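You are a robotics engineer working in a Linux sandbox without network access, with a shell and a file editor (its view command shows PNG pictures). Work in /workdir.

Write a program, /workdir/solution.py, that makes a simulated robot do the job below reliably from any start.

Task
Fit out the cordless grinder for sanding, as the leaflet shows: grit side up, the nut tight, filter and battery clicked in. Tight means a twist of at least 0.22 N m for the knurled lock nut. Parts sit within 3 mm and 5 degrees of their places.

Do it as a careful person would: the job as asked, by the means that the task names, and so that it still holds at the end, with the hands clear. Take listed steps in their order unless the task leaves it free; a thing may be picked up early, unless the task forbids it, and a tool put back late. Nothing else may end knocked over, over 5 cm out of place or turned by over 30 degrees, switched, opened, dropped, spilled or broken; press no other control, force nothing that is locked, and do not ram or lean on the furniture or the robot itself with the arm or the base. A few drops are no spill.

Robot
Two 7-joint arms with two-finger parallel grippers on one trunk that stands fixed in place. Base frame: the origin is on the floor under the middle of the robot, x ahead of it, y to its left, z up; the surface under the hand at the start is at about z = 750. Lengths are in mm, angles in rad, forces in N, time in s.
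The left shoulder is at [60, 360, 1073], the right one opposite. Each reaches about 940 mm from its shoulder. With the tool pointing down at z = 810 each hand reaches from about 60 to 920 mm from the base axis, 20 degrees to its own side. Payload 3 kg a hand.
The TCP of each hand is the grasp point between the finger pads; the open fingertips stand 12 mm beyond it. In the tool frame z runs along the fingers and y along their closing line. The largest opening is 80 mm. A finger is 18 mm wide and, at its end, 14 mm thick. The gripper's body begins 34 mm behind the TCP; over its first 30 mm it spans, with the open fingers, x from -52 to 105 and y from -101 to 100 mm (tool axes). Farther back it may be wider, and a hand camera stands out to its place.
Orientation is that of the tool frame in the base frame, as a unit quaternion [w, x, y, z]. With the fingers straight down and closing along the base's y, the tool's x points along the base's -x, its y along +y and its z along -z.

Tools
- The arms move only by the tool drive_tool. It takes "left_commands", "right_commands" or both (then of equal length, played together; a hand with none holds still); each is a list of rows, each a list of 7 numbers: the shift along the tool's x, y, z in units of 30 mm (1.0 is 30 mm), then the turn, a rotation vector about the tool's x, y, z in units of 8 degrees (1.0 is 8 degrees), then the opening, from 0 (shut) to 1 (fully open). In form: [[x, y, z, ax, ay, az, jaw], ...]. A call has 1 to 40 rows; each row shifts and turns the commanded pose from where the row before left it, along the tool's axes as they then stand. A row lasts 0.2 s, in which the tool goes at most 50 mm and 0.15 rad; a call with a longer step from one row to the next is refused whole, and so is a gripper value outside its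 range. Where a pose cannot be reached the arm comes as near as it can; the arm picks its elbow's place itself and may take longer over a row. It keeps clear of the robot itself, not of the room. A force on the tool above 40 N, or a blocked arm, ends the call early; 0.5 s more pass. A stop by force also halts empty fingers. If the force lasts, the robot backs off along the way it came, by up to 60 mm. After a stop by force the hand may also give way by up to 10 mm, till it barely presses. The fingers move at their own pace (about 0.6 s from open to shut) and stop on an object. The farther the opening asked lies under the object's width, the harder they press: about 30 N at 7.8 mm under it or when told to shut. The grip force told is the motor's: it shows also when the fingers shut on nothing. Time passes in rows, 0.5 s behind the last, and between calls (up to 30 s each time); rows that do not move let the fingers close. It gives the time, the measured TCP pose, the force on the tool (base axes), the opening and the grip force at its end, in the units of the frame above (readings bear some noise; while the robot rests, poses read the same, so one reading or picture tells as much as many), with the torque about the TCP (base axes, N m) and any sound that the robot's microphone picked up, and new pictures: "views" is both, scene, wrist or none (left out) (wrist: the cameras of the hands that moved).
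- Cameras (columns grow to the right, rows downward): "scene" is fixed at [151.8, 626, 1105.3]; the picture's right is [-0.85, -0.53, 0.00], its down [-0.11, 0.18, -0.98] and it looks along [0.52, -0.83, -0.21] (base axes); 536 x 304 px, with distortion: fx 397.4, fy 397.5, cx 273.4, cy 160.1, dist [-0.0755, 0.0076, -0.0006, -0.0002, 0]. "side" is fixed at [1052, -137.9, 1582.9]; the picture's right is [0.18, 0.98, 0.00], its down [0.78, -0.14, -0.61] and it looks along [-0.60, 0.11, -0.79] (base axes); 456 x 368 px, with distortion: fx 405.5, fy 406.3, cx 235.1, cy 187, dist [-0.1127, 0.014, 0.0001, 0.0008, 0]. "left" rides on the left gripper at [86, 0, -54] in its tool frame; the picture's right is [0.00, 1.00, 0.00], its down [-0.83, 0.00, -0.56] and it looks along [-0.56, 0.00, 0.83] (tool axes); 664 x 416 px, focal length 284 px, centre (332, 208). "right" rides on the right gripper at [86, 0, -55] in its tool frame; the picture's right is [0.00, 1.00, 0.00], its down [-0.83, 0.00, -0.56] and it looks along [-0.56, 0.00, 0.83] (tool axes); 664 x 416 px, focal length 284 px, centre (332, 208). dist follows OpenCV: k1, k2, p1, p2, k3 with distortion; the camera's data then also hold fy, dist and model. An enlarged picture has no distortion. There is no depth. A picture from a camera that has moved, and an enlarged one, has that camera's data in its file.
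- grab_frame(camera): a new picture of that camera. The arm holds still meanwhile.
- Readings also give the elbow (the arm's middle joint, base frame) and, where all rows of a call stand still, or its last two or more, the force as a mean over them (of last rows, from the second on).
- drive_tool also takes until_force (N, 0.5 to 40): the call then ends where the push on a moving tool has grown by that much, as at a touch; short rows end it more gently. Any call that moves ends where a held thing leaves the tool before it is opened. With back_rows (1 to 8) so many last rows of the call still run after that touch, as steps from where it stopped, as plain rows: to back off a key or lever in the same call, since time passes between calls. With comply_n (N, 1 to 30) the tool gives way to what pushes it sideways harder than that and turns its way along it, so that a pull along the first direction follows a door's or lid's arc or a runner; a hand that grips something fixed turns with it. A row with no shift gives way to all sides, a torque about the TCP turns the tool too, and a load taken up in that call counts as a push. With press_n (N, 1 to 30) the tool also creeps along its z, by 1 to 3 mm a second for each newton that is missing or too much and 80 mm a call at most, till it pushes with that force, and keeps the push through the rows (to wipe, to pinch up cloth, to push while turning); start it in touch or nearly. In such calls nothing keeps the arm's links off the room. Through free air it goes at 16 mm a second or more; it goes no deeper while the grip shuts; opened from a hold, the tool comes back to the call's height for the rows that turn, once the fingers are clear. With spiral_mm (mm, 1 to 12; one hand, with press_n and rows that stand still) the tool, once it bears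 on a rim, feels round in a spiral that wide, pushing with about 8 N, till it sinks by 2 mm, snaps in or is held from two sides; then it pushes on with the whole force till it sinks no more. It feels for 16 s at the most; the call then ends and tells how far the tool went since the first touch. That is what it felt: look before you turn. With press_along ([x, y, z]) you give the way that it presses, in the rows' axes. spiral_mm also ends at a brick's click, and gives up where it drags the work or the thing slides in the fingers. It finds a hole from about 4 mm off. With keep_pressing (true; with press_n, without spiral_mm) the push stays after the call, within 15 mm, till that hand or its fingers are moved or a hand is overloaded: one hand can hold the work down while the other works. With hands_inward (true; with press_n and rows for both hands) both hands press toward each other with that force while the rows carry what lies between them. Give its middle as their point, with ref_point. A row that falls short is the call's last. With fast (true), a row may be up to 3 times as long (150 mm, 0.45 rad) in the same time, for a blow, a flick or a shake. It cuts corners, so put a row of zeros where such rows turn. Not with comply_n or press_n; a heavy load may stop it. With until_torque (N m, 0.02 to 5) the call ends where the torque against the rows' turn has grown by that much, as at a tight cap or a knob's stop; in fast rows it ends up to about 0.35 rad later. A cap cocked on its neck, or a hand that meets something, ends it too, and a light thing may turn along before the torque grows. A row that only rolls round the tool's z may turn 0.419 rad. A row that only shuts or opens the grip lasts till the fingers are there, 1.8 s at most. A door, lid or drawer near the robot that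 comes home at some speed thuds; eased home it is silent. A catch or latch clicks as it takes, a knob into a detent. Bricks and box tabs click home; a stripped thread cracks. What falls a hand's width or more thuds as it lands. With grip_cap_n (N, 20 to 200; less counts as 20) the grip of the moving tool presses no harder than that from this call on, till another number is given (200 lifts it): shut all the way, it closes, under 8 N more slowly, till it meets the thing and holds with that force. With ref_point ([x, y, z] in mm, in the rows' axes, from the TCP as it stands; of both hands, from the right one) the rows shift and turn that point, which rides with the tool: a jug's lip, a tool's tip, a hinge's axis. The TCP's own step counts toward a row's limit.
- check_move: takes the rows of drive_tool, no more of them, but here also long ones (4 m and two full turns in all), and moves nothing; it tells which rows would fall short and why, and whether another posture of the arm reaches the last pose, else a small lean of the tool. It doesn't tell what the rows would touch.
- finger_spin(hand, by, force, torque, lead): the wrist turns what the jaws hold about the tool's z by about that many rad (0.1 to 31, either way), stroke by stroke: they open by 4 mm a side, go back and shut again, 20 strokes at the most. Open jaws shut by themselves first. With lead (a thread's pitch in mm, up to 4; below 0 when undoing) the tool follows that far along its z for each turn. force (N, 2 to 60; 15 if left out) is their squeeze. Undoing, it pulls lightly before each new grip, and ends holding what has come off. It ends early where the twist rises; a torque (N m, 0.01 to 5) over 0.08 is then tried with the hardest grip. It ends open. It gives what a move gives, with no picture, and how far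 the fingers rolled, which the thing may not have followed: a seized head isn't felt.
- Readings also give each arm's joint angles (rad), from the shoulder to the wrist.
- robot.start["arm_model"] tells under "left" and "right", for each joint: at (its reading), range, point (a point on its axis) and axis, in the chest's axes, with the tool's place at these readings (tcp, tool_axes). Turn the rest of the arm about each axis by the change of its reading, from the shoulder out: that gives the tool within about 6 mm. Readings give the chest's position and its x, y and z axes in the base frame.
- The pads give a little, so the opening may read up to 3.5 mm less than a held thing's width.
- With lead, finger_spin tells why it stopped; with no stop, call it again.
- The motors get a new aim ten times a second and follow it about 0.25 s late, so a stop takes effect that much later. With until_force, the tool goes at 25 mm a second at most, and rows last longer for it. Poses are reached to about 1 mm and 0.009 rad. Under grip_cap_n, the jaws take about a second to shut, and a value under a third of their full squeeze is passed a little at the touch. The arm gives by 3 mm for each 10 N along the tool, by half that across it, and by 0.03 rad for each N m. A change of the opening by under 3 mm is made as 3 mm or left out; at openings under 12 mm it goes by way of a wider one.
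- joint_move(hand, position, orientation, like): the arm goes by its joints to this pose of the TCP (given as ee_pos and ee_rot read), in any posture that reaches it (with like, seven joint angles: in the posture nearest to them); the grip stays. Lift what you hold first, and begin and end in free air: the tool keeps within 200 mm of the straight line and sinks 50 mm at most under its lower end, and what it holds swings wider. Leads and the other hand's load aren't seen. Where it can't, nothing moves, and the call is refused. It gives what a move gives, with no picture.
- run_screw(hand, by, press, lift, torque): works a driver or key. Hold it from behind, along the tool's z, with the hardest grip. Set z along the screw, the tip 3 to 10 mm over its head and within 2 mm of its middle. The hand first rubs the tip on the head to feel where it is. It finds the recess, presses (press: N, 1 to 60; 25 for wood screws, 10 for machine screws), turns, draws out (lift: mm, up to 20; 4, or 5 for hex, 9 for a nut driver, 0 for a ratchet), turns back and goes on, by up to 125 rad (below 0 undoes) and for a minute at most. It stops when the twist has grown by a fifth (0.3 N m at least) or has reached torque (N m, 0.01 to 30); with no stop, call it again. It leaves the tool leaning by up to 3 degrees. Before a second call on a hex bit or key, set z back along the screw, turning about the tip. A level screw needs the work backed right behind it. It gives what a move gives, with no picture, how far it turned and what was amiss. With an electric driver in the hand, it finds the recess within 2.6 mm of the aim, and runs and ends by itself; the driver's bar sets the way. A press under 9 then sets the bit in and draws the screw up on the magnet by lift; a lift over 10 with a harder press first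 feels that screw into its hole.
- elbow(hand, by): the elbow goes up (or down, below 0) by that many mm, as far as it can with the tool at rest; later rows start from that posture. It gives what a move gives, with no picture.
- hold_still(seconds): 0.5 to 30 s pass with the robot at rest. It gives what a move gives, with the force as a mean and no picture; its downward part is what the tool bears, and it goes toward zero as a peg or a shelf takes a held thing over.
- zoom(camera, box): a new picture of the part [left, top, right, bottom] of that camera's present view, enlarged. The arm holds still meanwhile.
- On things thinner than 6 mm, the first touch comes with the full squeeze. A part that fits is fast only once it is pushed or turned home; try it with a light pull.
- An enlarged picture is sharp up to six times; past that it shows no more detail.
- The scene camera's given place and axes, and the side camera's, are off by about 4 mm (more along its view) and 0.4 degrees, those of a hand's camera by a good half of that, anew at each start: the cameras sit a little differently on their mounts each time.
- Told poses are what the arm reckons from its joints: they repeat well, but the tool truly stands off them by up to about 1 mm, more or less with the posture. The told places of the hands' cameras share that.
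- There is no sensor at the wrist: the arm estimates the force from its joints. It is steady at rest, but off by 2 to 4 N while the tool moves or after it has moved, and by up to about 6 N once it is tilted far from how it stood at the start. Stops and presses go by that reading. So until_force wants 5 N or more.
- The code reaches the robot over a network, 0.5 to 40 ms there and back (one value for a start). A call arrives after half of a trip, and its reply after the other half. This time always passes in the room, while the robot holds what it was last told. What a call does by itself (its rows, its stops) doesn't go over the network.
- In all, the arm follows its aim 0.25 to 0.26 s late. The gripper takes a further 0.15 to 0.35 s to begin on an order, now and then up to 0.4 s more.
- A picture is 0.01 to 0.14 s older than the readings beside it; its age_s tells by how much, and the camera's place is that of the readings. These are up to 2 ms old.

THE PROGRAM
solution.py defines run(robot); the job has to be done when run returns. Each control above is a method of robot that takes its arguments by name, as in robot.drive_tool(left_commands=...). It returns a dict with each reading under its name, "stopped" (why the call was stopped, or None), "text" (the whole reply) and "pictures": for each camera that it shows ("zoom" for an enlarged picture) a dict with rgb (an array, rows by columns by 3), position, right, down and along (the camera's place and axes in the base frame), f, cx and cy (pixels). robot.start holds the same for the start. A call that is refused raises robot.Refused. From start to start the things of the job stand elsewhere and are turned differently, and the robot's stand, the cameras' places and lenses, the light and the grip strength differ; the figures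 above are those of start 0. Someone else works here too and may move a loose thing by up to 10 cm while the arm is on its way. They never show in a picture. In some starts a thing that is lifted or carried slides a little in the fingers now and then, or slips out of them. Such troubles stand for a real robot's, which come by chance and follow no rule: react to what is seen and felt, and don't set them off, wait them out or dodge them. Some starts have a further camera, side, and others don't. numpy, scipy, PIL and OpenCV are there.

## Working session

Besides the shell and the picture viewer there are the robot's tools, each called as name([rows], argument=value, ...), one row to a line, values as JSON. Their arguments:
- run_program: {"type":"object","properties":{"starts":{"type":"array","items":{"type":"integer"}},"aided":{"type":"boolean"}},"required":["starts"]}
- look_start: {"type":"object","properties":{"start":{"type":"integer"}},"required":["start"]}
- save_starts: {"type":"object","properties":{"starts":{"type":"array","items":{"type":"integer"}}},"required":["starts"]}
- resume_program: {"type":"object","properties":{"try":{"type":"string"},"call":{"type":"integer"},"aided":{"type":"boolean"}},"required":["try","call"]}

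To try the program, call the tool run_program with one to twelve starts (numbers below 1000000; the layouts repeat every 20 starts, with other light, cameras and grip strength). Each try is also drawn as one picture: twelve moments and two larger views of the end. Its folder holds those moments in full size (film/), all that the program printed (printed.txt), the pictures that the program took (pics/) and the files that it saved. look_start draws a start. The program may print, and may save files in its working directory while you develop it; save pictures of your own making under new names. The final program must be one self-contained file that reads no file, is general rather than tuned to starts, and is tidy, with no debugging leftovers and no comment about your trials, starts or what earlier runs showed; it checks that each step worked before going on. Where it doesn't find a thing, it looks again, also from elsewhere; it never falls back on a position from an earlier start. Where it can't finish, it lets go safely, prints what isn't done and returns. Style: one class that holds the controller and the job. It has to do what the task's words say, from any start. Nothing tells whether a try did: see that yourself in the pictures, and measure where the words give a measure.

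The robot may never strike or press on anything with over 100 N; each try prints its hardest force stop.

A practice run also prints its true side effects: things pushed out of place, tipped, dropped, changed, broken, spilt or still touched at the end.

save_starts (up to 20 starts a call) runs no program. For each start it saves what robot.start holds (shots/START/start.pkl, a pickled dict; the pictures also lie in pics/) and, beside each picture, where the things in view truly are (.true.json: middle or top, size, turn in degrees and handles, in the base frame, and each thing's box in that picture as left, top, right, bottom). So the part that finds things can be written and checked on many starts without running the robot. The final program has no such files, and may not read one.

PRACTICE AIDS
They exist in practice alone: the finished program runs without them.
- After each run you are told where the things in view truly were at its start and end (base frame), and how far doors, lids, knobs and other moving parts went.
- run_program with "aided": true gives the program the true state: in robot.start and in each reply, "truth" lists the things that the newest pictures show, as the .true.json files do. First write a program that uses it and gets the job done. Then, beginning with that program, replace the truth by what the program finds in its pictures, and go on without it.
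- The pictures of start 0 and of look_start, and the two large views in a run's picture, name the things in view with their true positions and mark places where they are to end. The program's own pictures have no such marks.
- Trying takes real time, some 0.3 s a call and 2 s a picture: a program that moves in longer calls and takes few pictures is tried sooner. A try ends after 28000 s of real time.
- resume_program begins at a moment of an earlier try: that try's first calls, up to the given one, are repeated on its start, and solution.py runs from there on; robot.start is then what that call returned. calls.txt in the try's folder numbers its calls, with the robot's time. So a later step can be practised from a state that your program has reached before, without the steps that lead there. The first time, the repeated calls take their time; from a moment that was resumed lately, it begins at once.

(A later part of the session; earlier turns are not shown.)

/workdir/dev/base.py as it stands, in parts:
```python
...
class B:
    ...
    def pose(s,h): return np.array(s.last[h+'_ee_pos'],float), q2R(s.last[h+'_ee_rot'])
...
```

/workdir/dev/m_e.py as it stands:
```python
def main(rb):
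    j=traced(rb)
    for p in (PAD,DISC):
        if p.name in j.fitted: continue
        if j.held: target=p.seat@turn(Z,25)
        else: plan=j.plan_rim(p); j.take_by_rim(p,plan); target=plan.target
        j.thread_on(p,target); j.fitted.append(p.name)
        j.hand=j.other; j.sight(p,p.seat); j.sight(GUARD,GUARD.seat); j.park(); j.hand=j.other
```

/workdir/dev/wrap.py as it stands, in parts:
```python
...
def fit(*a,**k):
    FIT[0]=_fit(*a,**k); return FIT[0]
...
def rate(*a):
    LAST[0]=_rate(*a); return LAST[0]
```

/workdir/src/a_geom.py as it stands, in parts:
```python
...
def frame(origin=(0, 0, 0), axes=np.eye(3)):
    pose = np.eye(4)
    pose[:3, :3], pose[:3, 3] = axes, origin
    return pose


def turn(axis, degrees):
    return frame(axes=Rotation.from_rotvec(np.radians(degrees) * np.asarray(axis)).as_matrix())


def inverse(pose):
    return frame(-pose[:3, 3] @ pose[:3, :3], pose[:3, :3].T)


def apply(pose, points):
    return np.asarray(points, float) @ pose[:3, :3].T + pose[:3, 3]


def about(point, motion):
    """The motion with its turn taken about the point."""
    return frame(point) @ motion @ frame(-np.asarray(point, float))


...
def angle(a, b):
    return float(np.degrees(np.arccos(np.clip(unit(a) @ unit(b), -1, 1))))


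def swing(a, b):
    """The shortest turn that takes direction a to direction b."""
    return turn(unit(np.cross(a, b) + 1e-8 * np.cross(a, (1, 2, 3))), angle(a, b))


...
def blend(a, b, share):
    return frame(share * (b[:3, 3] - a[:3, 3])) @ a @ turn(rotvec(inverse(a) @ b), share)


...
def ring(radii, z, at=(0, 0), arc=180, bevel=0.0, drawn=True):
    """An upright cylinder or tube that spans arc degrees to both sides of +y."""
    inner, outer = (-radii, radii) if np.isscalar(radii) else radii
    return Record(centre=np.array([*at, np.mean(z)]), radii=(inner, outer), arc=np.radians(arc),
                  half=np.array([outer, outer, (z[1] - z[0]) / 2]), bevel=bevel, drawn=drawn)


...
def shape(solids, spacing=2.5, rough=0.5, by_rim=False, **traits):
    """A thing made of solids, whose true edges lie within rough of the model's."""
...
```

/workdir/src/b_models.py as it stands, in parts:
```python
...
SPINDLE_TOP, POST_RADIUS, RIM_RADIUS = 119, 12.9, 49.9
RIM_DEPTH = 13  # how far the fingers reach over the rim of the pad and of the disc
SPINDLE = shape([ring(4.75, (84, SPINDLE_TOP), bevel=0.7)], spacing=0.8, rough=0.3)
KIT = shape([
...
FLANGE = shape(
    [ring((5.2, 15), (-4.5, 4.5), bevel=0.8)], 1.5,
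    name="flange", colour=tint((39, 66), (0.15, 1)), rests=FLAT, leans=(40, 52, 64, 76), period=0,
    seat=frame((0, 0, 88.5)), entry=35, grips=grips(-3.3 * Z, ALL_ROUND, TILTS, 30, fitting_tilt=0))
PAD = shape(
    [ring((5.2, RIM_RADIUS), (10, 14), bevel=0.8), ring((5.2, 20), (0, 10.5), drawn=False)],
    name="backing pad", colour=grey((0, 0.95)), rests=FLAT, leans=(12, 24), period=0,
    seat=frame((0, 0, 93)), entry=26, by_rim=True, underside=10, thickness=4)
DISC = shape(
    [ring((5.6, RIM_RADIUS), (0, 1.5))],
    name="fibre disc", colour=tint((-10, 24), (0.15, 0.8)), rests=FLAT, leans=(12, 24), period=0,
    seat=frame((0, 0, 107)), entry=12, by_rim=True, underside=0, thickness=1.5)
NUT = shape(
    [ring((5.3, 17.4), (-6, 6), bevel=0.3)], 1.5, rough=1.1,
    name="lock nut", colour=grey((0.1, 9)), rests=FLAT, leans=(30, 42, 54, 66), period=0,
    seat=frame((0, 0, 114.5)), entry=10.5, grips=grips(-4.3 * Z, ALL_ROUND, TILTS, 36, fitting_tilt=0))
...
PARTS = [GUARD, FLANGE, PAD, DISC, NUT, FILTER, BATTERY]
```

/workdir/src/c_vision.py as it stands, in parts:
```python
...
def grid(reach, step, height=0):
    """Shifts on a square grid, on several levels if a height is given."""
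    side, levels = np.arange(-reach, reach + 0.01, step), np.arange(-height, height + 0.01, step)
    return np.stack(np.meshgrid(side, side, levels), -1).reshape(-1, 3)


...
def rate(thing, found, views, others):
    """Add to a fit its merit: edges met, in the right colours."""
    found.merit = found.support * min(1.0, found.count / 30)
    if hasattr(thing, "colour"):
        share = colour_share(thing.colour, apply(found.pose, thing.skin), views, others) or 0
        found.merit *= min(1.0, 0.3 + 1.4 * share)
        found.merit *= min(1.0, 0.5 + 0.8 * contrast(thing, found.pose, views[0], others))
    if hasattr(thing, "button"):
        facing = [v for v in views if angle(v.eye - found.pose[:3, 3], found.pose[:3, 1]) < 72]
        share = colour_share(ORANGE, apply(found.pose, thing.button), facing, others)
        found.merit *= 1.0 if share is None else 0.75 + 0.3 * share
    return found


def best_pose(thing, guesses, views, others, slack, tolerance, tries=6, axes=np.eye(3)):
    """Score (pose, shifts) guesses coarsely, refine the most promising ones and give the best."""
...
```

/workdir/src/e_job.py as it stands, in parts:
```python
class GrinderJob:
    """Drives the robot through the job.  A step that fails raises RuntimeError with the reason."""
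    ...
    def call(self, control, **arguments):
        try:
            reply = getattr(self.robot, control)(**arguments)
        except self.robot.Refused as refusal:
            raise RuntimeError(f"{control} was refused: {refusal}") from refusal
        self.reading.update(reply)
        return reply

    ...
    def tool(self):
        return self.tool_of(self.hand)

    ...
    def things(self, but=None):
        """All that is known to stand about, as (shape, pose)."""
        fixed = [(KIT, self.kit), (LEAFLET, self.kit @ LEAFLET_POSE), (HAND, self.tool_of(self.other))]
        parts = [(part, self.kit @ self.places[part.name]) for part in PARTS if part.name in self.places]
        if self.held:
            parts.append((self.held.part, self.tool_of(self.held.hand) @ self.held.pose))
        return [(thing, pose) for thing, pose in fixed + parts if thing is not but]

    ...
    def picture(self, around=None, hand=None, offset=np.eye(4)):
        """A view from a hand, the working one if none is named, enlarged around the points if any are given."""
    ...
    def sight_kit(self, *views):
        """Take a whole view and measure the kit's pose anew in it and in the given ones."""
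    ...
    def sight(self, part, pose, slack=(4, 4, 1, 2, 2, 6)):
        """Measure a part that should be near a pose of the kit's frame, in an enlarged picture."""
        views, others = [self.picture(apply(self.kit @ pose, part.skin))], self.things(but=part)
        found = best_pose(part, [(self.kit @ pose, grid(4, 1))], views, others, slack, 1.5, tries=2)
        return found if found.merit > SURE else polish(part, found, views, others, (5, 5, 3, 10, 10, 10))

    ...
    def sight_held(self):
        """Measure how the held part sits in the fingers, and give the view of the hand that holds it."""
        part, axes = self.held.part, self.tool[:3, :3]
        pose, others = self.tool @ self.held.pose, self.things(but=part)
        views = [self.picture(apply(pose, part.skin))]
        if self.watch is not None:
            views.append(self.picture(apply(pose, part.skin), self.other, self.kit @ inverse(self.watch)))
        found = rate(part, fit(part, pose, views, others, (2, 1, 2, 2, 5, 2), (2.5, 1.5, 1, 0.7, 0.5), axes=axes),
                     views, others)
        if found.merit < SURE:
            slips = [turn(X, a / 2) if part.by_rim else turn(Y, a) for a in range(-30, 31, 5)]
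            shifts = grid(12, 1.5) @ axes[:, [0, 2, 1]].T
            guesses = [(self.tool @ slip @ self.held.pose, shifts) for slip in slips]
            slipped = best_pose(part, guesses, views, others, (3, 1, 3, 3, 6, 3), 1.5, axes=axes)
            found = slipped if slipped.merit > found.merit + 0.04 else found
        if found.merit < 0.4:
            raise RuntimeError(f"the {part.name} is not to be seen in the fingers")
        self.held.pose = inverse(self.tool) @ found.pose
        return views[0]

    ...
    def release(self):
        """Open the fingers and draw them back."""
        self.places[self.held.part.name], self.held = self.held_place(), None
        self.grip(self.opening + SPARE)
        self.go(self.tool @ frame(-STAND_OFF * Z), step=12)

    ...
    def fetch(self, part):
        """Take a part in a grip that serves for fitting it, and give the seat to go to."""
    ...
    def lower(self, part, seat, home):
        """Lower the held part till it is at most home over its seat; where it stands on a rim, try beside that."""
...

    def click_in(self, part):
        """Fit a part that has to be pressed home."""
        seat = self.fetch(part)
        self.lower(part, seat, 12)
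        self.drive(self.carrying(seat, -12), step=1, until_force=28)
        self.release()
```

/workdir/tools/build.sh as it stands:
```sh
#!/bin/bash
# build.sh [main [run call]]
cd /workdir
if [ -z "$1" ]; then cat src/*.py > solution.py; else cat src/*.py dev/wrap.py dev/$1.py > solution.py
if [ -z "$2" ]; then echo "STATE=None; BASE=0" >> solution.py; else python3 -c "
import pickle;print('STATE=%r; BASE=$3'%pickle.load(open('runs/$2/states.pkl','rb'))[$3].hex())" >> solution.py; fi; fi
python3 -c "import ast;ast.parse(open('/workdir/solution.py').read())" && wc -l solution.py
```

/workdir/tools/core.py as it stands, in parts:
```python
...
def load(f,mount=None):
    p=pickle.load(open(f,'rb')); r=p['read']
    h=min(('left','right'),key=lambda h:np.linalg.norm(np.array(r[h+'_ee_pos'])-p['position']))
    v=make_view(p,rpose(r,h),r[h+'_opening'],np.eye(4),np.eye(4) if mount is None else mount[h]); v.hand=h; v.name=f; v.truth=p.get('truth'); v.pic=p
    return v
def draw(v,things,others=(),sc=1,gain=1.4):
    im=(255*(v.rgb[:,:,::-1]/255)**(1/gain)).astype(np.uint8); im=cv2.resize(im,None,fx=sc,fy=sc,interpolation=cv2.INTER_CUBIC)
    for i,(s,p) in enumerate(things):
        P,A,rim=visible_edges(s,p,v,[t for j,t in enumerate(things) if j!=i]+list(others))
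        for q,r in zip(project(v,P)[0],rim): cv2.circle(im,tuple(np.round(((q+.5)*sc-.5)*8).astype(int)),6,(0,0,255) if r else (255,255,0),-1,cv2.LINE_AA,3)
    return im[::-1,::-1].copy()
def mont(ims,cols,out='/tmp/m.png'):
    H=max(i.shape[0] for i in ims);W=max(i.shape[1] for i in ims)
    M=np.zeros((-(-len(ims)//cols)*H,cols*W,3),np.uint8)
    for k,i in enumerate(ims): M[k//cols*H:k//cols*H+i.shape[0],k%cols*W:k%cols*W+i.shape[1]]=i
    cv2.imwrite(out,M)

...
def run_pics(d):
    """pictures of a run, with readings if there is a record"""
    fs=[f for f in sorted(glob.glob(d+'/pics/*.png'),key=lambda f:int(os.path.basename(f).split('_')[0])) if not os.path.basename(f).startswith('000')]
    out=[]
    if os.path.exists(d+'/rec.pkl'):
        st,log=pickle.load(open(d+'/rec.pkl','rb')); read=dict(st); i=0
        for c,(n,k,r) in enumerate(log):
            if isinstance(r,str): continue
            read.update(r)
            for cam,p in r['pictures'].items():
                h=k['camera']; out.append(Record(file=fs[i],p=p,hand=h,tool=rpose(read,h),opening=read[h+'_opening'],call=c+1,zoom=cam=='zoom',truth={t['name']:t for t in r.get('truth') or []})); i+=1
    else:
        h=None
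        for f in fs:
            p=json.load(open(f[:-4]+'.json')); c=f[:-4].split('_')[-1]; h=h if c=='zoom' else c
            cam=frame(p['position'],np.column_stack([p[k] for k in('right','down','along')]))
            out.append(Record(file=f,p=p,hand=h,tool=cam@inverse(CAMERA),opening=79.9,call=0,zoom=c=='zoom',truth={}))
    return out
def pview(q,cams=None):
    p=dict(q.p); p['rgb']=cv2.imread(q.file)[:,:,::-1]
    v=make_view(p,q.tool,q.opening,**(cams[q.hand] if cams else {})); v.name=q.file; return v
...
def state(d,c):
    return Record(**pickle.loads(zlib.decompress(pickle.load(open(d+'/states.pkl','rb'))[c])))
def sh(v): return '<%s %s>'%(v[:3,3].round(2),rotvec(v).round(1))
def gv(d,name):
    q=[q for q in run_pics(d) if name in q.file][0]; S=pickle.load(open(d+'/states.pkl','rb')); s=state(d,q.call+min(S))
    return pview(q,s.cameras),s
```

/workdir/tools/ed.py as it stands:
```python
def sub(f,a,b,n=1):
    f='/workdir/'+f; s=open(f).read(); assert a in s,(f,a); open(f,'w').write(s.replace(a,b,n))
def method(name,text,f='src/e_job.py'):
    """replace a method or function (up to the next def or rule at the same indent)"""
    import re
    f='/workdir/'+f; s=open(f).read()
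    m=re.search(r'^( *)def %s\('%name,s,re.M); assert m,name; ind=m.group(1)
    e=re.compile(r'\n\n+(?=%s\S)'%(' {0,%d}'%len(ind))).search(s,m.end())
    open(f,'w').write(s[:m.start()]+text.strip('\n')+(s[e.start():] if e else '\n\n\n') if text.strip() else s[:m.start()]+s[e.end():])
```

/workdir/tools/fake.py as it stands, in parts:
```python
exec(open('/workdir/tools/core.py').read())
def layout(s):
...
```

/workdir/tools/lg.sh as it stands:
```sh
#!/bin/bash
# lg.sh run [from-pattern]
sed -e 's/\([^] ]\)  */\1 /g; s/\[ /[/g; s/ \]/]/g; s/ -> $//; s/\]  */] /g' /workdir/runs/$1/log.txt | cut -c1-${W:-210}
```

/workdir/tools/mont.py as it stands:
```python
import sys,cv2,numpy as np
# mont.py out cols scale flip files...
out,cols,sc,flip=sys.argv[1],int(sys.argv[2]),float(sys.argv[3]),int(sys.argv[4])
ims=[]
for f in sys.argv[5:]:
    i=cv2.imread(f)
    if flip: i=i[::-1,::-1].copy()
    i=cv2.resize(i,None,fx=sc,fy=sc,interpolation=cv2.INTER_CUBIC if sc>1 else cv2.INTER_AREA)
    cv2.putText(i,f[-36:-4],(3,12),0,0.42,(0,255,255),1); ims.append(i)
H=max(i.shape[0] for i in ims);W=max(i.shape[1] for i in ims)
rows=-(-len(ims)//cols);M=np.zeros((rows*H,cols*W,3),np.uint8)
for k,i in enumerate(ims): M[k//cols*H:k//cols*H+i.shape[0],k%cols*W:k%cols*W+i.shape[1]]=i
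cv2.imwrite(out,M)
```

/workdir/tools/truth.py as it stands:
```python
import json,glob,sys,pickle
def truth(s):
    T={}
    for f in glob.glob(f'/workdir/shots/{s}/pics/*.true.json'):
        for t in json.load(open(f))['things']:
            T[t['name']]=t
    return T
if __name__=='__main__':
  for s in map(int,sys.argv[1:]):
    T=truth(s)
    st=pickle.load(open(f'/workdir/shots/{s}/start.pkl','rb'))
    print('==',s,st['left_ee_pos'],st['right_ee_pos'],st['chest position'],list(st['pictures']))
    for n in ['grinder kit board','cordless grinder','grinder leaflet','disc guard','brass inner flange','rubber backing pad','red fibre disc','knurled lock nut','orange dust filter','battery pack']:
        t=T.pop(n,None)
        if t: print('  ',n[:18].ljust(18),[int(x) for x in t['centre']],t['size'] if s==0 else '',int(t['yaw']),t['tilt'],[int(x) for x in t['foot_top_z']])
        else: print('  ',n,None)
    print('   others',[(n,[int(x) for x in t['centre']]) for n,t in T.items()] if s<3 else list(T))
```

```bash
cd /workdir && W=170 tools/lg.sh $(ls runs | tail -1)
```

```text
[112] thread_on backing pad <[0. 0. 93.] [0. 0. 25.]> -> (50s)
[112] travel <[501.9 -127.5 915.] [-90.9 58. -44.2]> -> 8 calls j [0.7 0.8 0.6 1.8 -1.7 1.7 -2.3] e [246. 161. 1253.] (20s)
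[113] CHECK left hand would fall short: row 3, 4 (row 3: joint 5, 6 at its end (1 is at the shoulder); short by 64.0 mm and 0.332 rad; another posture of the arm reaches 
[114] CHECK left hand would fall short: row 3, 4 (row 3: joint 5, 6 at its end (1 is at the shoulder); short by 52.0 mm and 0.349 rad; another posture of the arm reaches 
[115] CHECK left hand would fall short: row 3, 4 (row 3: joint 5, 6 at its end (1 is at the shoulder); short by 58.0 mm and 0.349 rad; another posture of the arm reaches 
[117] * left [99.3 204.8 176.2] F [-1.3 0. -1.2] o 6.7 
[120] watch_spindle -> (5s)
[120] travel <[604.8 -78.2 1068.] [104.1 -124. 20.2]> -> 2 calls j [0.4 0.4 0.1 1.6 -0.3 1.5 -0.7] e [226. -267. 1338.]
[122] * right [0.5 2.6 299.7] F [-1.7 -1. -1.9] o 80.0 
[122] sight_kit -> moved [0.74 1.2 -0.06] kit <[605.5 -79.5 767.8] [-0. -0.1 -0.]> s0.76 n581
[124] sight_spindle view -> moved [0.44 -0.29 -0.] kit <[605.9 -79.8 767.8] [-0. -0.1 -0.]> s0.75 n44
[124] travel <[562. -99.2 915.1] [-91. 58. -44.4]> -> 2 calls j [0.6 0.8 0.5 1.8 -1.8 1.6 -2.3] e [265. 179. 1251.]
[127] sight_spindle view [1.50,1.50,1.50] -> moved [-0.2 -0.82 0.46] kit <[605.7 -80.6 768.3] [-0. -0.1 -0.]> s0.83 n107
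[127] sight_held -> in hand <[3.1 1.9 50.4] [78.8 -78.7 60.9]> at <[1.4 -1.1 132.3] [-0.2 0.5 24.5]> m0.91
[129] settle <[0. 0. 93.] [0. 0. 25.]> 29.00 -> 2 calls, at <[-0. -0.1 122.4] [-0. 0.1 25.]>
[131] sight_held -> in hand <[1.8 1.8 50.4] [78.6 -78.4 61.6]> at <[-0.6 1.2 122.5] [0.2 0.6 25.2]> m0.94
[133] settle <[0. 0. 93.] [0. 0. 25.]> 29.00 -> 2 calls, at <[0.3 0.2 121.9] [0. 0. 24.7]>
[135] sight_held -> in hand <[1.5 1.9 50.9] [78.7 -78.3 61.6]> at <[0.5 0.7 121.6] [0.1 0.1 24.6]> m0.93
[138] * left {'until_force': 7} [-45.3 -20.4 126.7] F [0.7 0.1 -2.4] o 6.5 
[138] sight_held -> in hand <[0.9 1.8 51.2] [78.7 -78.2 61.7]> at <[-0.4 0.4 113.4] [-0.3 0. 25.]> m0.97
[141] * left {'until_force': 7} [-45.2 -20.3 109.8] F [0.4 -0.5 -1.6] o 6.5 
[141] sight_held -> in hand <[1.3 2.3 50.7] [78.6 -78.1 61.9]> at <[-0.6 -0.1 96.1] [-0.2 0.2 25.1]> m0.97
[144] * left [-45.3 -20.3 109.8] F [0.2 -0.6 -1.] o 10.4 
[145] sight backing pad <[0. 0. 93.] [0. 0. 0.]> -> <[-0.4 1. 92.8] [-0.5 0.4 1.5]> m0.95 n162
[146] sight guard <[0. 0. 72.] [0. 0. 0.]> -> <[-0.5 1.7 71.7] [0.4 0.9 0.2]> m0.92 n169
[147] travel <[400. -380. 1150.] [0. 180. 0.]> -> 2 calls j [0.1 -0.7 -0.1 2.5 -0.1 1.3 0.] e [-77. -384. 1369.]
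[149] plan_rim fibre disc -> {left <[725.3 3.5 829.5] [-22.1 -166.7 51.]> <[0. 0. 107.] [0. 0. 25.]>} (5s)
[149] take_by_rim fibre disc {left <[725.3 3.5 829.5] [-22.1 -166.7 51.]> <[0. 0. 107.] [0. 0. 25.]>} !! the fibre disc is not to be seen in the fingers
[149] travel <[728.7 16.2 852.3] [-22.6 -170.8 39.4]> -> 6 calls j [-0.1 1. 0.6 1.4 -0.1 0.9 0.1] e [365. 330. 1186.] (11s)
[150] CHECK left hand would fall short: row 5, 6 (row 5: joint 5, 6 at its end (1 is at the shoulder); short by 109.0 mm and 0.471 rad; another posture of the arm reaches
[152] * left [-72. -33.8 178.8] F [0.8 0. -2.2] o 80.0 
[155] sight_kit -> moved [-0.79 0.79 -0.44] kit <[604.7 -79.8 768.2] [-0.1 -0.1 -0.1]> s0.82 n123
[156] sight fibre disc <[109.5 46. 35.8] [-0. -0.1 -1.4]> -> <[110.4 44.8 35.9] [0.1 0. -1.4]> m0.96 n188
[158] * left [122.7 96.1 83.8] F [-0.3 0.9 1.5] o 42.9 
[160] * left {'until_force': 9} [118.9 76.6 43.6] F [1.4 0.9 1.9] o 42.9 
[161] * left [118.8 76.6 43.6] F [1. 1.5 1.5] o 37.0 
[162] * left [119.6 79.2 47.] F [-0.3 0.5 1.] o 30.0 
[163] * left [121. 82.5 52.3] F [1.7 2.7 0.8] o 22.4 
[164] * left [120.9 83.9 55.7] F [-0.6 3.4 -1.2] o 18.1 
[165] * left [120.5 82.2 60.7] F [-0.5 0.3 -0.6] o 15.0 
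[166] * left [120.5 80.8 64.6] F [-1.5 -1.7 5.7] o 6.8 
[167] * left [115.1 65.6 85.1] F [0.8 -1.4 1.5] o 0.9 
[168] sight_held !! the fibre disc is not to be seen in the fingers
[169] TRACE [('run', 1298), ('main', 1367), ('take_by_rim', 1174), ('sight_held', 1006)] RuntimeError: the fibre disc is not to be seen in the fingers
[169] real 109 s, in calls 97
```

```bash
cd /workdir && ls runs/016_start13/pics | grep png | tr '\n' ' '; ls runs/015_start13/pics | grep png | tr '\n' ' '; python3 tools/mont.py /tmp/m.png 2 1 1 $(ls runs/016_start13/pics/*.png | tail -2) $(ls runs/016_start13/pics/*.png | tail -11 | head -2)
```

```text
135_zoom.png 148_right.png 149_zoom.png 152_zoom.png 153_zoom.png 154_zoom.png 157_zoom.png 158_zoom.png 161_zoom.png 162_zoom.png 164_zoom.png 165_zoom.png 168_zoom.png 169_zoom.png 172_zoom.png 173_zoom.png 184_left.png 185_zoom.png 199_zoom.png 112_zoom.png 118_left.png 119_zoom.png 134_zoom.png 
```

View /tmp/m.png

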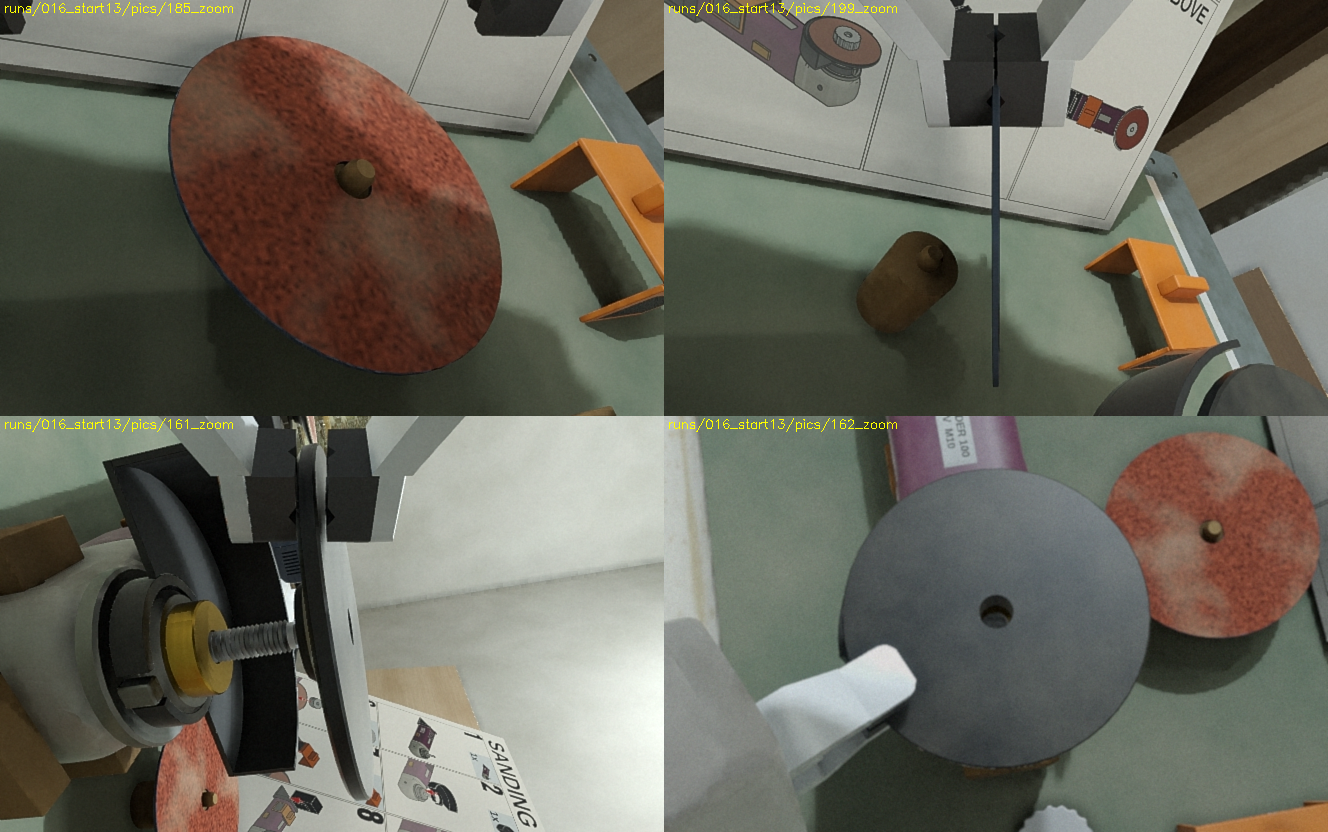

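```bash
cd /workdir && python3 - <<'E'
exec(open('/workdir/tools/ed.py').read())
sub('tools/core.py',"read=dict(st); i=0","read=dict(st); base=min(pickle.load(open(d+'/states.pkl','rb'))) if os.path.exists(d+'/states.pkl') else 0; i=len(fs)-sum(len(r['pictures']) for n,k,r in log if not isinstance(r,str))")
sub('tools/core.py',"call=c+1,","call=c+1+base,")
sub('tools/core.py',"q.call+min(S)","q.call")
E
cat > /tmp/a.py <<'E'
exec(open('/workdir/tools/core.py').read())
d='runs/016_start13'; ims=[]
for a,b in(('153','154'),('157','158'),('161','162'),('164','165'),('168','169')):
    o,s=gv(d,a+'_'); v,s=gv(d,b+'_'); p=o.tool@s.held.pose; off=s.kit@inverse(s.watch)
    f=fit(PAD,p,[o],[],(2,2,2,3,3,3),(2.5,1.5,1,.7,.5))
    g=fit(PAD,inverse(off)@f.pose,[v],[],(5,5,5,.1,.1,.1),(2.5,1.5,1,.7,.5))
    print(a,'joint',apply(s.held.pose,14*Z),'own',apply(inverse(o.tool)@f.pose,14*Z),'%.2f'%f.support,'helper',apply(inverse(o.tool)@off@g.pose,14*Z),'%.2f'%g.support,'at',apply(inverse(s.watch)@g.pose,14*Z), v.eye, v.camera[:3,2]*100)
v,s=gv(d,'149_'); ims.append(draw(v,[(SPINDLE,s.kit)]))
v,s=gv(d,'152_'); ims.append(draw(v,[(SPINDLE,s.kit)]))
mont(ims,2)
E
python3 /tmp/a.py
```

```text
153 joint [  2.87 -11.76  47.2 ] own [  2.98 -11.76  47.19] 0.90 helper [  1.04 -11.77  47.72] 0.84 at [  1.13   0.86 146.18] [ 594.33 -137.3  1151.67] [  3.84  20.93 -97.72]
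157 joint [  1.59 -11.86  47.25] own [  0.96 -11.86  47.59] 0.94 helper [  0.67 -10.81  48.18] 0.83 at [ -0.32   2.27 135.25] [ 594.23 -137.5  1151.67] [  3.83  20.92 -97.72]
161 joint [  1.34 -11.7   47.73] own [  0.85 -11.7   48.02] 0.94 helper [  0.64 -10.7   48.53] 0.84 at [  0.74   1.54 134.47] [ 594.23 -137.6  1151.67] [  3.83  20.93 -97.72]
164 joint [  0.79 -11.8   48.09] own [  0.52 -11.81  48.35] 0.97 helper [  0.48 -10.35  48.63] 0.84 at [ -0.37   0.8  125.83] [ 594.23 -137.5  1151.67] [  3.83  20.93 -97.72]Traceback (most recent call last):
  File "/tmp/a.py", line 4, in <module>
    o,s=gv(d,a+'_'); v,s=gv(d,b+'_'); p=o.tool@s.held.pose; off=s.kit@inverse(s.watch)
                                               ^^^^^^^^^^^
AttributeError: 'NoneType' object has no attribute 'pose'
```

View /tmp/m.png

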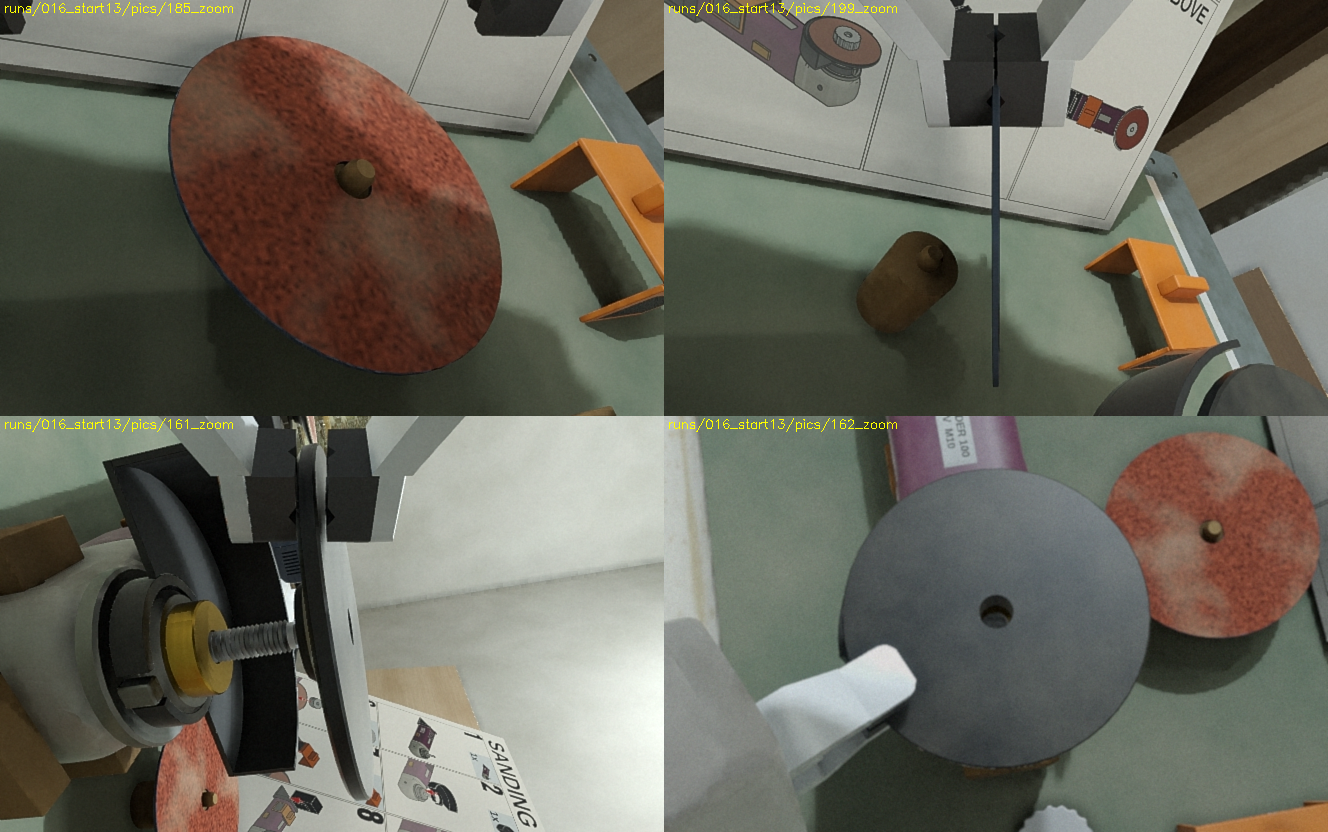

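```bash
cd /workdir && cat > /tmp/a.py <<'E'
exec(open('/workdir/tools/core.py').read())
d='runs/016_start13'; ims=[]
v,s=gv(d,'149_'); ims.append(draw(v,[(SPINDLE,s.kit)],sc=3)[400:850,750:1250]);ims.append(draw(v,[],sc=3)[400:850,750:1250])
v,s=gv(d,'152_'); ims.append(draw(v,[(SPINDLE,s.kit)])[:,80:580])
v,s=gv(d,'162_'); ims.append(draw(v,[(SPINDLE,s.watch)],sc=6)[1080:1530,1750:2250])
mont(ims,2)
E
python3 /tmp/a.py
```

```text
(no output)
```

View /tmp/m.png

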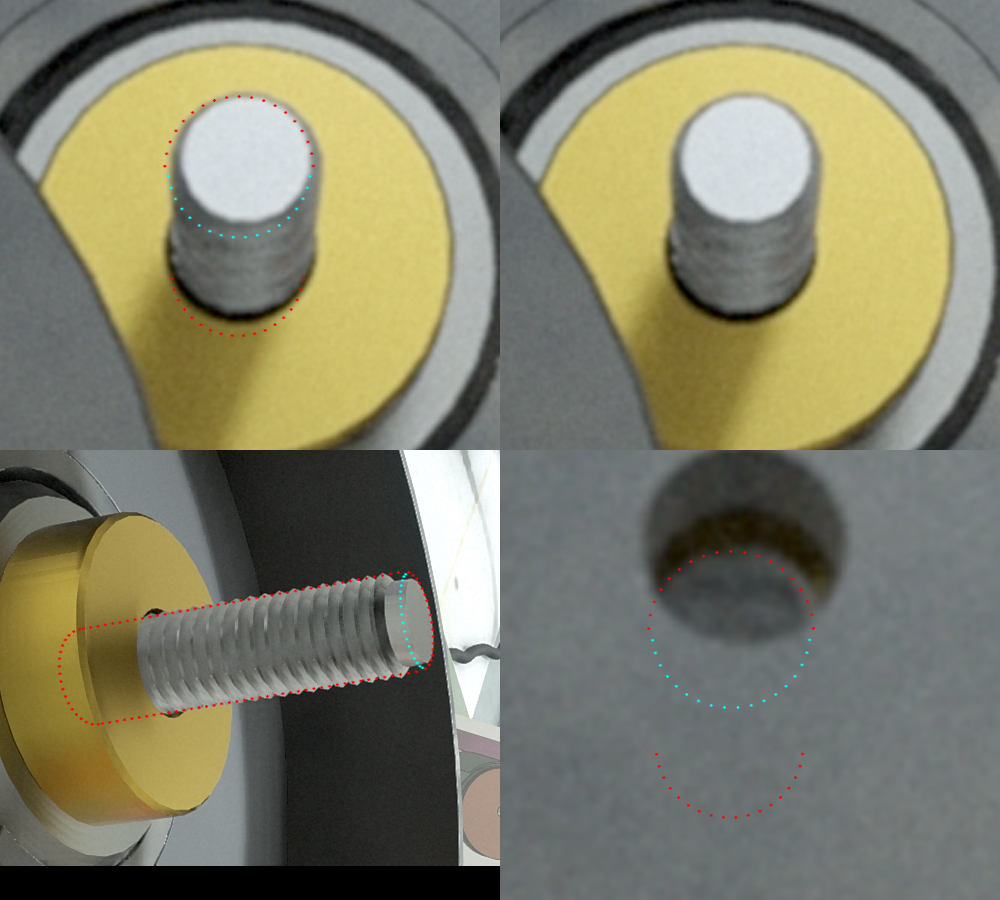

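```bash
cd /workdir && python3 - <<'E'
exec(open('/workdir/tools/ed.py').read())
sub('src/b_models.py','SPINDLE = shape([ring(4.75, (84, SPINDLE_TOP), bevel=0.7)], spacing=0.8, rough=0.3)','SPINDLE = shape([ring(4.1, (112, SPINDLE_TOP)), ring(4.8, (80, 116), bevel=0.5)], spacing=0.8, rough=0.3)')
sub('src/e_job.py','''        if self.watch is not None:
            views.append(self.picture(apply(pose, part.skin), self.other, self.kit @ inverse(self.watch)))
''','')
sub('src/e_job.py','''        if found.merit < 0.4:
            raise RuntimeError(f"the {part.name} is not to be seen''','''        if self.watch is not None:
            above = [self.picture(apply(found.pose, part.skin), self.other, self.kit @ inverse(self.watch))]
            found = best_pose(part, [(found.pose, grid(9, 1.5))], above, others, (5, 5, 0.03, 0.05, 0.05, 1), 1.5, 1)
        if found.merit < 0.4:
            raise RuntimeError(f"the {part.name} is not to be seen''')
sub('src/c_vision.py','''    if hasattr(thing, "colour"):
''','''    edge_on = thing.by_rim and angle(views[0].eye - found.pose[:3, 3], found.pose[:3, 2]) > 80
    if hasattr(thing, "colour") and not edge_on:
''')
E
tools/build.sh m_e 016_start13 169
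cat > /tmp/a.py <<'E'
exec(open('/workdir/tools/core.py').read())
d='runs/016_start13'; ims=[]
for n,sl in(('149_',.2),('152_',1.5)):
  v,s=gv(d,n)
  for o in ((0,0,0),(1,1,0),(-1,1,0),(0,-1.2,0)):
    f=fit(SPINDLE,frame(o)@s.kit,[v],[(FLANGE,s.kit@FLANGE.seat)],(1.5,1.5,sl,.01,.01,.01),(2,1.2,.8,.5)); print(n,(f.pose-s.kit)[:3,3],f.support,f.count)
E
python3 /tmp/a.py
```

```text
1372 solution.py
149_ [0.5  0.34 0.  ] 0.9012326992635551 74
149_ [ 0.52  0.35 -0.  ] 0.9042318831028684 74
149_ [ 0.47  0.36 -0.  ] 0.8932753460655884 74
149_ [0.5  0.32 0.01] 0.9015496978308506 74
152_ [-0.2  -0.46  0.18] 0.9132155411171166 124
152_ [ 0.23  0.46 -0.09] 0.8969677966191975 124
152_ [-0.04 -0.1   0.08] 0.9146050023563386 124
152_ [-0.5  -1.13  0.4 ] 0.9373940128464863 122
```

resume_program(try="016_start13", call=169, aided=true)

```text
start 13: the program ran to its end; ended at 196 s after 3 calls; force stops 0; side effects: sg disc is still touched; picture: runs/017_start13/film.png
truly, at the start (base frame, mm): disc guard middle [710.0, 247.0, 785.0], turned -90.0 degrees; brass inner flange middle [438.0, -175.0, 754.0], turned 7.0 degrees; rubber backing pad middle [715.0, 100.0, 803.0], turned -90.0 degrees; red fibre disc middle [715.0, -35.0, 805.0], turned -90.0 degrees; knurled lock nut middle [620.0, -162.0, 774.0], turned -69.0 degrees; orange dust filter middle [710.0, -185.0, 792.0], turned -90.0 degrees; battery pack middle [565.0, 247.0, 806.0], turned -90.0 degrees; used sanding disc middle [535.0, 505.0, 851.0], turned -90.0 degrees; grinder pad middle [535.0, 505.0, 844.0], turned to 0.0 degrees (shut 0.0, open 360.0); cordless grinder middle [604.0, 29.0, 833.0], turned -90.0 degrees; angle grinder middle [656.0, 505.0, 786.0], turned 180.0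 degrees; flat file middle [605.0, 425.0, 752.0], turned 3.0 degrees; grinder switch middle [633.0, 539.0, 780.0], slid to 0.0 (shut 0.0, open 11.0); cut-off glue bottle middle [575.0, 655.0, 885.0], turned -90.0 degrees; laminate chip middle [720.0, -300.0, 751.0], turned 50.0 degrees; grinder kit board middle [720.0, 15.0, 785.0], turned -90.0 degrees
truly, at the end (base frame, mm): disc guard middle [605.0, -62.0, 857.0], turned -90.0 degrees; brass inner flange middle [605.0, -80.0, 856.0], turned -6.0 degrees; rubber backing pad middle [604.0, -80.0, 868.0], turned 3.0 degrees; red fibre disc middle [713.0, -40.0, 841.0], turned -80.0 degrees; knurled lock nut middle [620.0, -162.0, 774.0], turned -69.0 degrees; orange dust filter middle [710.0, -185.0, 793.0], turned -90.0 degrees; battery pack middle [565.0, 247.0, 806.0], turned -90.0 degrees; grinder kit board middle [720.0, 15.0, 785.0], turned -90.0 degrees; cordless grinder middle [604.0, 30.0, 832.0], turned -90.0 degrees; grinder leaflet middle [866.0, 15.0, 901.0], turned -90.0 degrees; laminate chip middle [720.0, -300.0, 751.0], turned 50.0 degrees; laminate chip middle [390.0, -265.0, 751.0], turned -30.0 degrees
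truly, parts that move: grinder pad turns from 0 (shut) to 360 (open) degrees: 0 at the start, 0 to 0 on the way, 0 at the end; grinder switch slides from 0 (shut) to 11 (open) mm: 0 at the start, 0 to 0 on the way, 0 at the end
e RuntimeError(f"no free way for the {self.hand} hand")
RuntimeError: no free way for the left hand
```

```bash
cd /workdir && W=170 tools/lg.sh $(ls runs | tail -1)
```

```text
[169] thread_on fibre disc <[0. 0. 107.] [0. 0. 25.]> !! no free way for the left hand
[169] travel <[501. -127.5 903.4] [-79.8 50.8 -50.6]> !! no free way for the left hand
[170] CHECK left hand would fall short: row 5, 6 (row 5: joint 5, 6 at its end (1 is at the shoulder); short by 42.0 mm and 0.401 rad; another posture of the arm reaches 
[171] CHECK left hand would fall short: row 5, 6 (row 5: joint 5, 6 at its end (1 is at the shoulder); short by 24.0 mm and 0.401 rad; another posture of the arm reaches 
[172] CHECK left hand would fall short: row 5, 6 (row 5: joint 5, 6 at its end (1 is at the shoulder); short by 27.0 mm and 0.419 rad; another posture of the arm reaches 
[172] TRACE [('run', 1300), ('main', 1370), ('thread_on', 1241), ('travel', 859)] RuntimeError: no free way for the left hand
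[172] real 4 s, in calls 2
```

```bash
cd /workdir && python3 - <<'E'
exec(open('/workdir/tools/ed.py').read())
method('routes','''
    def routes(self, goal):
        """Groups of ever higher ways to a pose.

        On the later ones the fingers point down while the hand turns, which keeps the wrist off its stops.
        """
        start = self.tool
        first, last = (about(pose[:3, 3], swing(pose[:3, 2], -Z)) @ pose for pose in (start, goal))
        yield [[goal]]
        for back, between in itertools.product((0, 80, 160), (
                [blend(start, goal, 0.5)], [first, last], [first, blend(first, last, 0.5) @ turn(Z, 180), last])):
            poses = [start, *(frame(-back * X) @ between), goal]
            tops = max(start[2, 3], goal[2, 3]) + np.array([0, 30, 70, 120, 180])
            yield [[frame((top - pose[2, 3]) * Z) @ pose for pose in poses] + [goal] for top in tops]
''')
E
tools/build.sh m_e 016_start13 169
```

```text
1372 solution.py
```

resume_program(try="016_start13", call=169, aided=true)

```text
start 13: the program ran to its end; ended at 218 s after 19 calls; force stops 0; side effects: sg disc is still touched; picture: runs/018_start13/film.png
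truly, at the start (base frame, mm): disc guard middle [710.0, 247.0, 785.0], turned -90.0 degrees; brass inner flange middle [438.0, -175.0, 754.0], turned 7.0 degrees; rubber backing pad middle [715.0, 100.0, 803.0], turned -90.0 degrees; red fibre disc middle [715.0, -35.0, 805.0], turned -90.0 degrees; knurled lock nut middle [620.0, -162.0, 774.0], turned -69.0 degrees; orange dust filter middle [710.0, -185.0, 792.0], turned -90.0 degrees; battery pack middle [565.0, 247.0, 806.0], turned -90.0 degrees; used sanding disc middle [535.0, 505.0, 851.0], turned -90.0 degrees; grinder pad middle [535.0, 505.0, 844.0], turned to 0.0 degrees (shut 0.0, open 360.0); cordless grinder middle [604.0, 29.0, 833.0], turned -90.0 degrees; angle grinder middle [656.0, 505.0, 786.0], turned 180.0 degrees; flat file middle [605.0, 425.0, 752.0], turned 3.0 degrees; grinder switch middle [633.0, 539.0, 780.0], slid to 0.0 (shut 0.0, open 11.0); cut-off glue bottle middle [575.0, 655.0, 885.0], turned -90.0 degrees; laminate chip middle [720.0, -300.0, 751.0], turned 50.0 degrees; grinder kit board middle [720.0, 15.0, 785.0], turned -90.0 degrees
truly, at the end (base frame, mm): disc guard middle [605.0, -62.0, 857.0], turned -90.0 degrees; rubber backing pad middle [604.0, -80.0, 868.0], turned 3.0 degrees; red fibre disc middle [605.0, -80.0, 903.0], turned 39.0 degrees; knurled lock nut middle [620.0, -162.0, 774.0], turned -69.0 degrees; orange dust filter middle [710.0, -185.0, 793.0], turned -90.0 degrees; battery pack middle [565.0, 247.0, 806.0], turned -90.0 degrees; cordless grinder middle [604.0, 30.0, 832.0], turned -90.0 degrees; grinder kit board middle [720.0, 15.0, 785.0], turned -90.0 degrees; laminate chip middle [390.0, -265.0, 751.0], turned -30.0 degrees; laminate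 chip middle [720.0, -300.0, 751.0], turned 50.0 degrees; grinder leaflet middle [866.0, 15.0, 901.0], turned -90.0 degrees
truly, parts that move: grinder pad turns from 0 (shut) to 360 (open) degrees: 0 at the start, 0 to 0 on the way, 0 at the end; grinder switch slides from 0 (shut) to 11 (open) mm: 0 at the start, 0 to 0 on the way, 0 at the end
e} is not to be seen in the fingers")
RuntimeError: the fibre disc is not to be seen in the fingers
```

```bash
cd /workdir && W=170 tools/lg.sh $(ls runs | tail -1)
```

```text
[169] thread_on fibre disc <[0. 0. 107.] [0. 0. 25.]> !! the fibre disc is not to be seen in the fingers
[169] travel <[501. -127.5 903.4] [-79.8 50.8 -50.6]> -> 9 calls j [0.6 0.9 0.6 1.7 -1.9 1.9 -2.2] e [265. 146. 1211.] (28s)
[170] CHECK left hand would fall short: row 5, 6 (row 5: joint 5, 6 at its end (1 is at the shoulder); short by 42.0 mm and 0.401 rad; another posture of the arm reaches 
[171] CHECK left hand would fall short: row 5, 6 (row 5: joint 5, 6 at its end (1 is at the shoulder); short by 23.0 mm and 0.401 rad; another posture of the arm reaches 
[173] * left [115.3 64.9 255.8] F [0.6 -0.3 -0.4] o 0.8 
[178] watch_spindle -> (8s)
[178] travel <[605. -77.2 1068.3] [104.1 -124. 20.2]> -> 3 calls j [0.4 0.4 0.1 1.5 -0.3 1.5 -0.7] e [227. -266. 1337.] (7s)
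[180] * right [1.4 -0.7 302.3] F [-0.5 -1.3 -1.8] o 80.0 
[181] sight_kit -> moved [0.76 -0.27 -0.14] kit <[605.3 -79.7 768.1] [-0.1 -0. -0.]> s0.81 n535
[183] sight_spindle view -> moved [0.19 0.06 0.] kit <[605.5 -79.7 768.1] [-0.1 -0. -0.]> s0.89 n70
[183] travel <[560.9 -100.3 903.3] [-79.8 50.8 -50.4]> -> 2 calls j [0.6 0.9 0.6 1.7 -2. 1.8 -2.3] e [283. 167. 1213.]
[186] sight_spindle view [1.50,1.50,1.50] -> moved [0.48 0.16 0.22] kit <[606. -79.5 768.3] [-0.1 -0. -0.]> s0.83 n78
[186] sight_held !! the fibre disc is not to be seen in the fingers
[188] TRACE [('run', 1300), ('main', 1370), ('thread_on', 1246), ('sight_held', 1008)] RuntimeError: the fibre disc is not to be seen in the fingers
[188] real 40 s, in calls 38
```

```bash
cd /workdir && cat >> tools/core.py <<'E'
def job_at(d,c):
    class R: start={'pictures':{}}
    j=GrinderJob(R); vars(j).update(vars(state(d,c)))
    if j.held: j.held.part=[p for p in PARTS if p.name==j.held.part][0]
    return j
def cv_(d,c):
    q=[q for q in run_pics(d) if q.call==c][0]; return pview(q,state(d,c).cameras)
E
cat > /tmp/a.py <<'E'
exec(open('/workdir/tools/core.py').read())
d='runs/018_start13'; ims=[]
j=job_at(d,186); o=cv_(d,187); v=cv_(d,188); p=j.tool@j.held.pose; oth=j.things(but=DISC)
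print(sh(j.held.pose))
f=rate(DISC,fit(DISC,p,[o],oth,(2,1,2,2,5,2),(2.5,1.5,1,.7,.5),axes=j.tool[:3,:3]),[o],oth); print(f.merit,f.count,sh(inverse(j.tool)@f.pose))
g=best_pose(DISC,[(f.pose,grid(9,1.5))],[v],oth,(5,5,.03,.05,.05,1),1.5,1); print(g.merit,g.support,g.count)
mont([draw(o,[(DISC,f.pose),(SPINDLE,j.kit)]),draw(v,[(DISC,g.pose)],oth)],2)
E
python3 /tmp/a.py
```

```text
<[-0.    0.75 49.2 ] [ 69.3 -69.3  69.3]>
0.994321769654441 65 <[ 0.36  1.06 49.47] [ 68.8 -69.2  69.2]>
0.0 0.0 0
```

View /tmp/m.png

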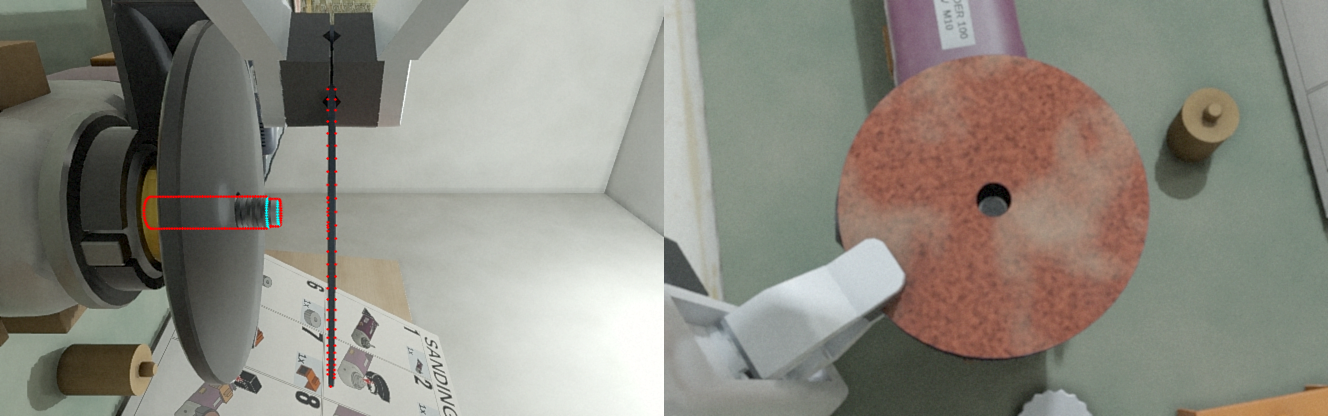

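```bash
cd /workdir && python3 - <<'E'
exec(open('/workdir/tools/ed.py').read())
sub('src/e_job.py','above, others, (5','above, [], (5')
sub('src/e_job.py','''    def click_in(self, part):''','''    def screw_on(self, part):
        seat = self.fetch(part)
        self.lower(part, seat, 9.5)
        for _ in range(4):
            reply = self.call("finger_spin", hand=self.hand, by=31, force=20, torque=0.3, lead=1.5)
            print(reply["text"][-400:], self.tool[2, 3])
            if reply["stopped"]:
                break
        self.jaw[self.hand] = self.opening
        self.release()

    def click_in(self, part):''')
E
cat >> dev/m_e.py <<'E'
    j.screw_on(NUT); j.sight_kit(); j.sight(NUT,NUT.seat,(1,1,4,2,2,2))
E
tools/build.sh m_e 018_start13 178
```

```text
1384 solution.py
```

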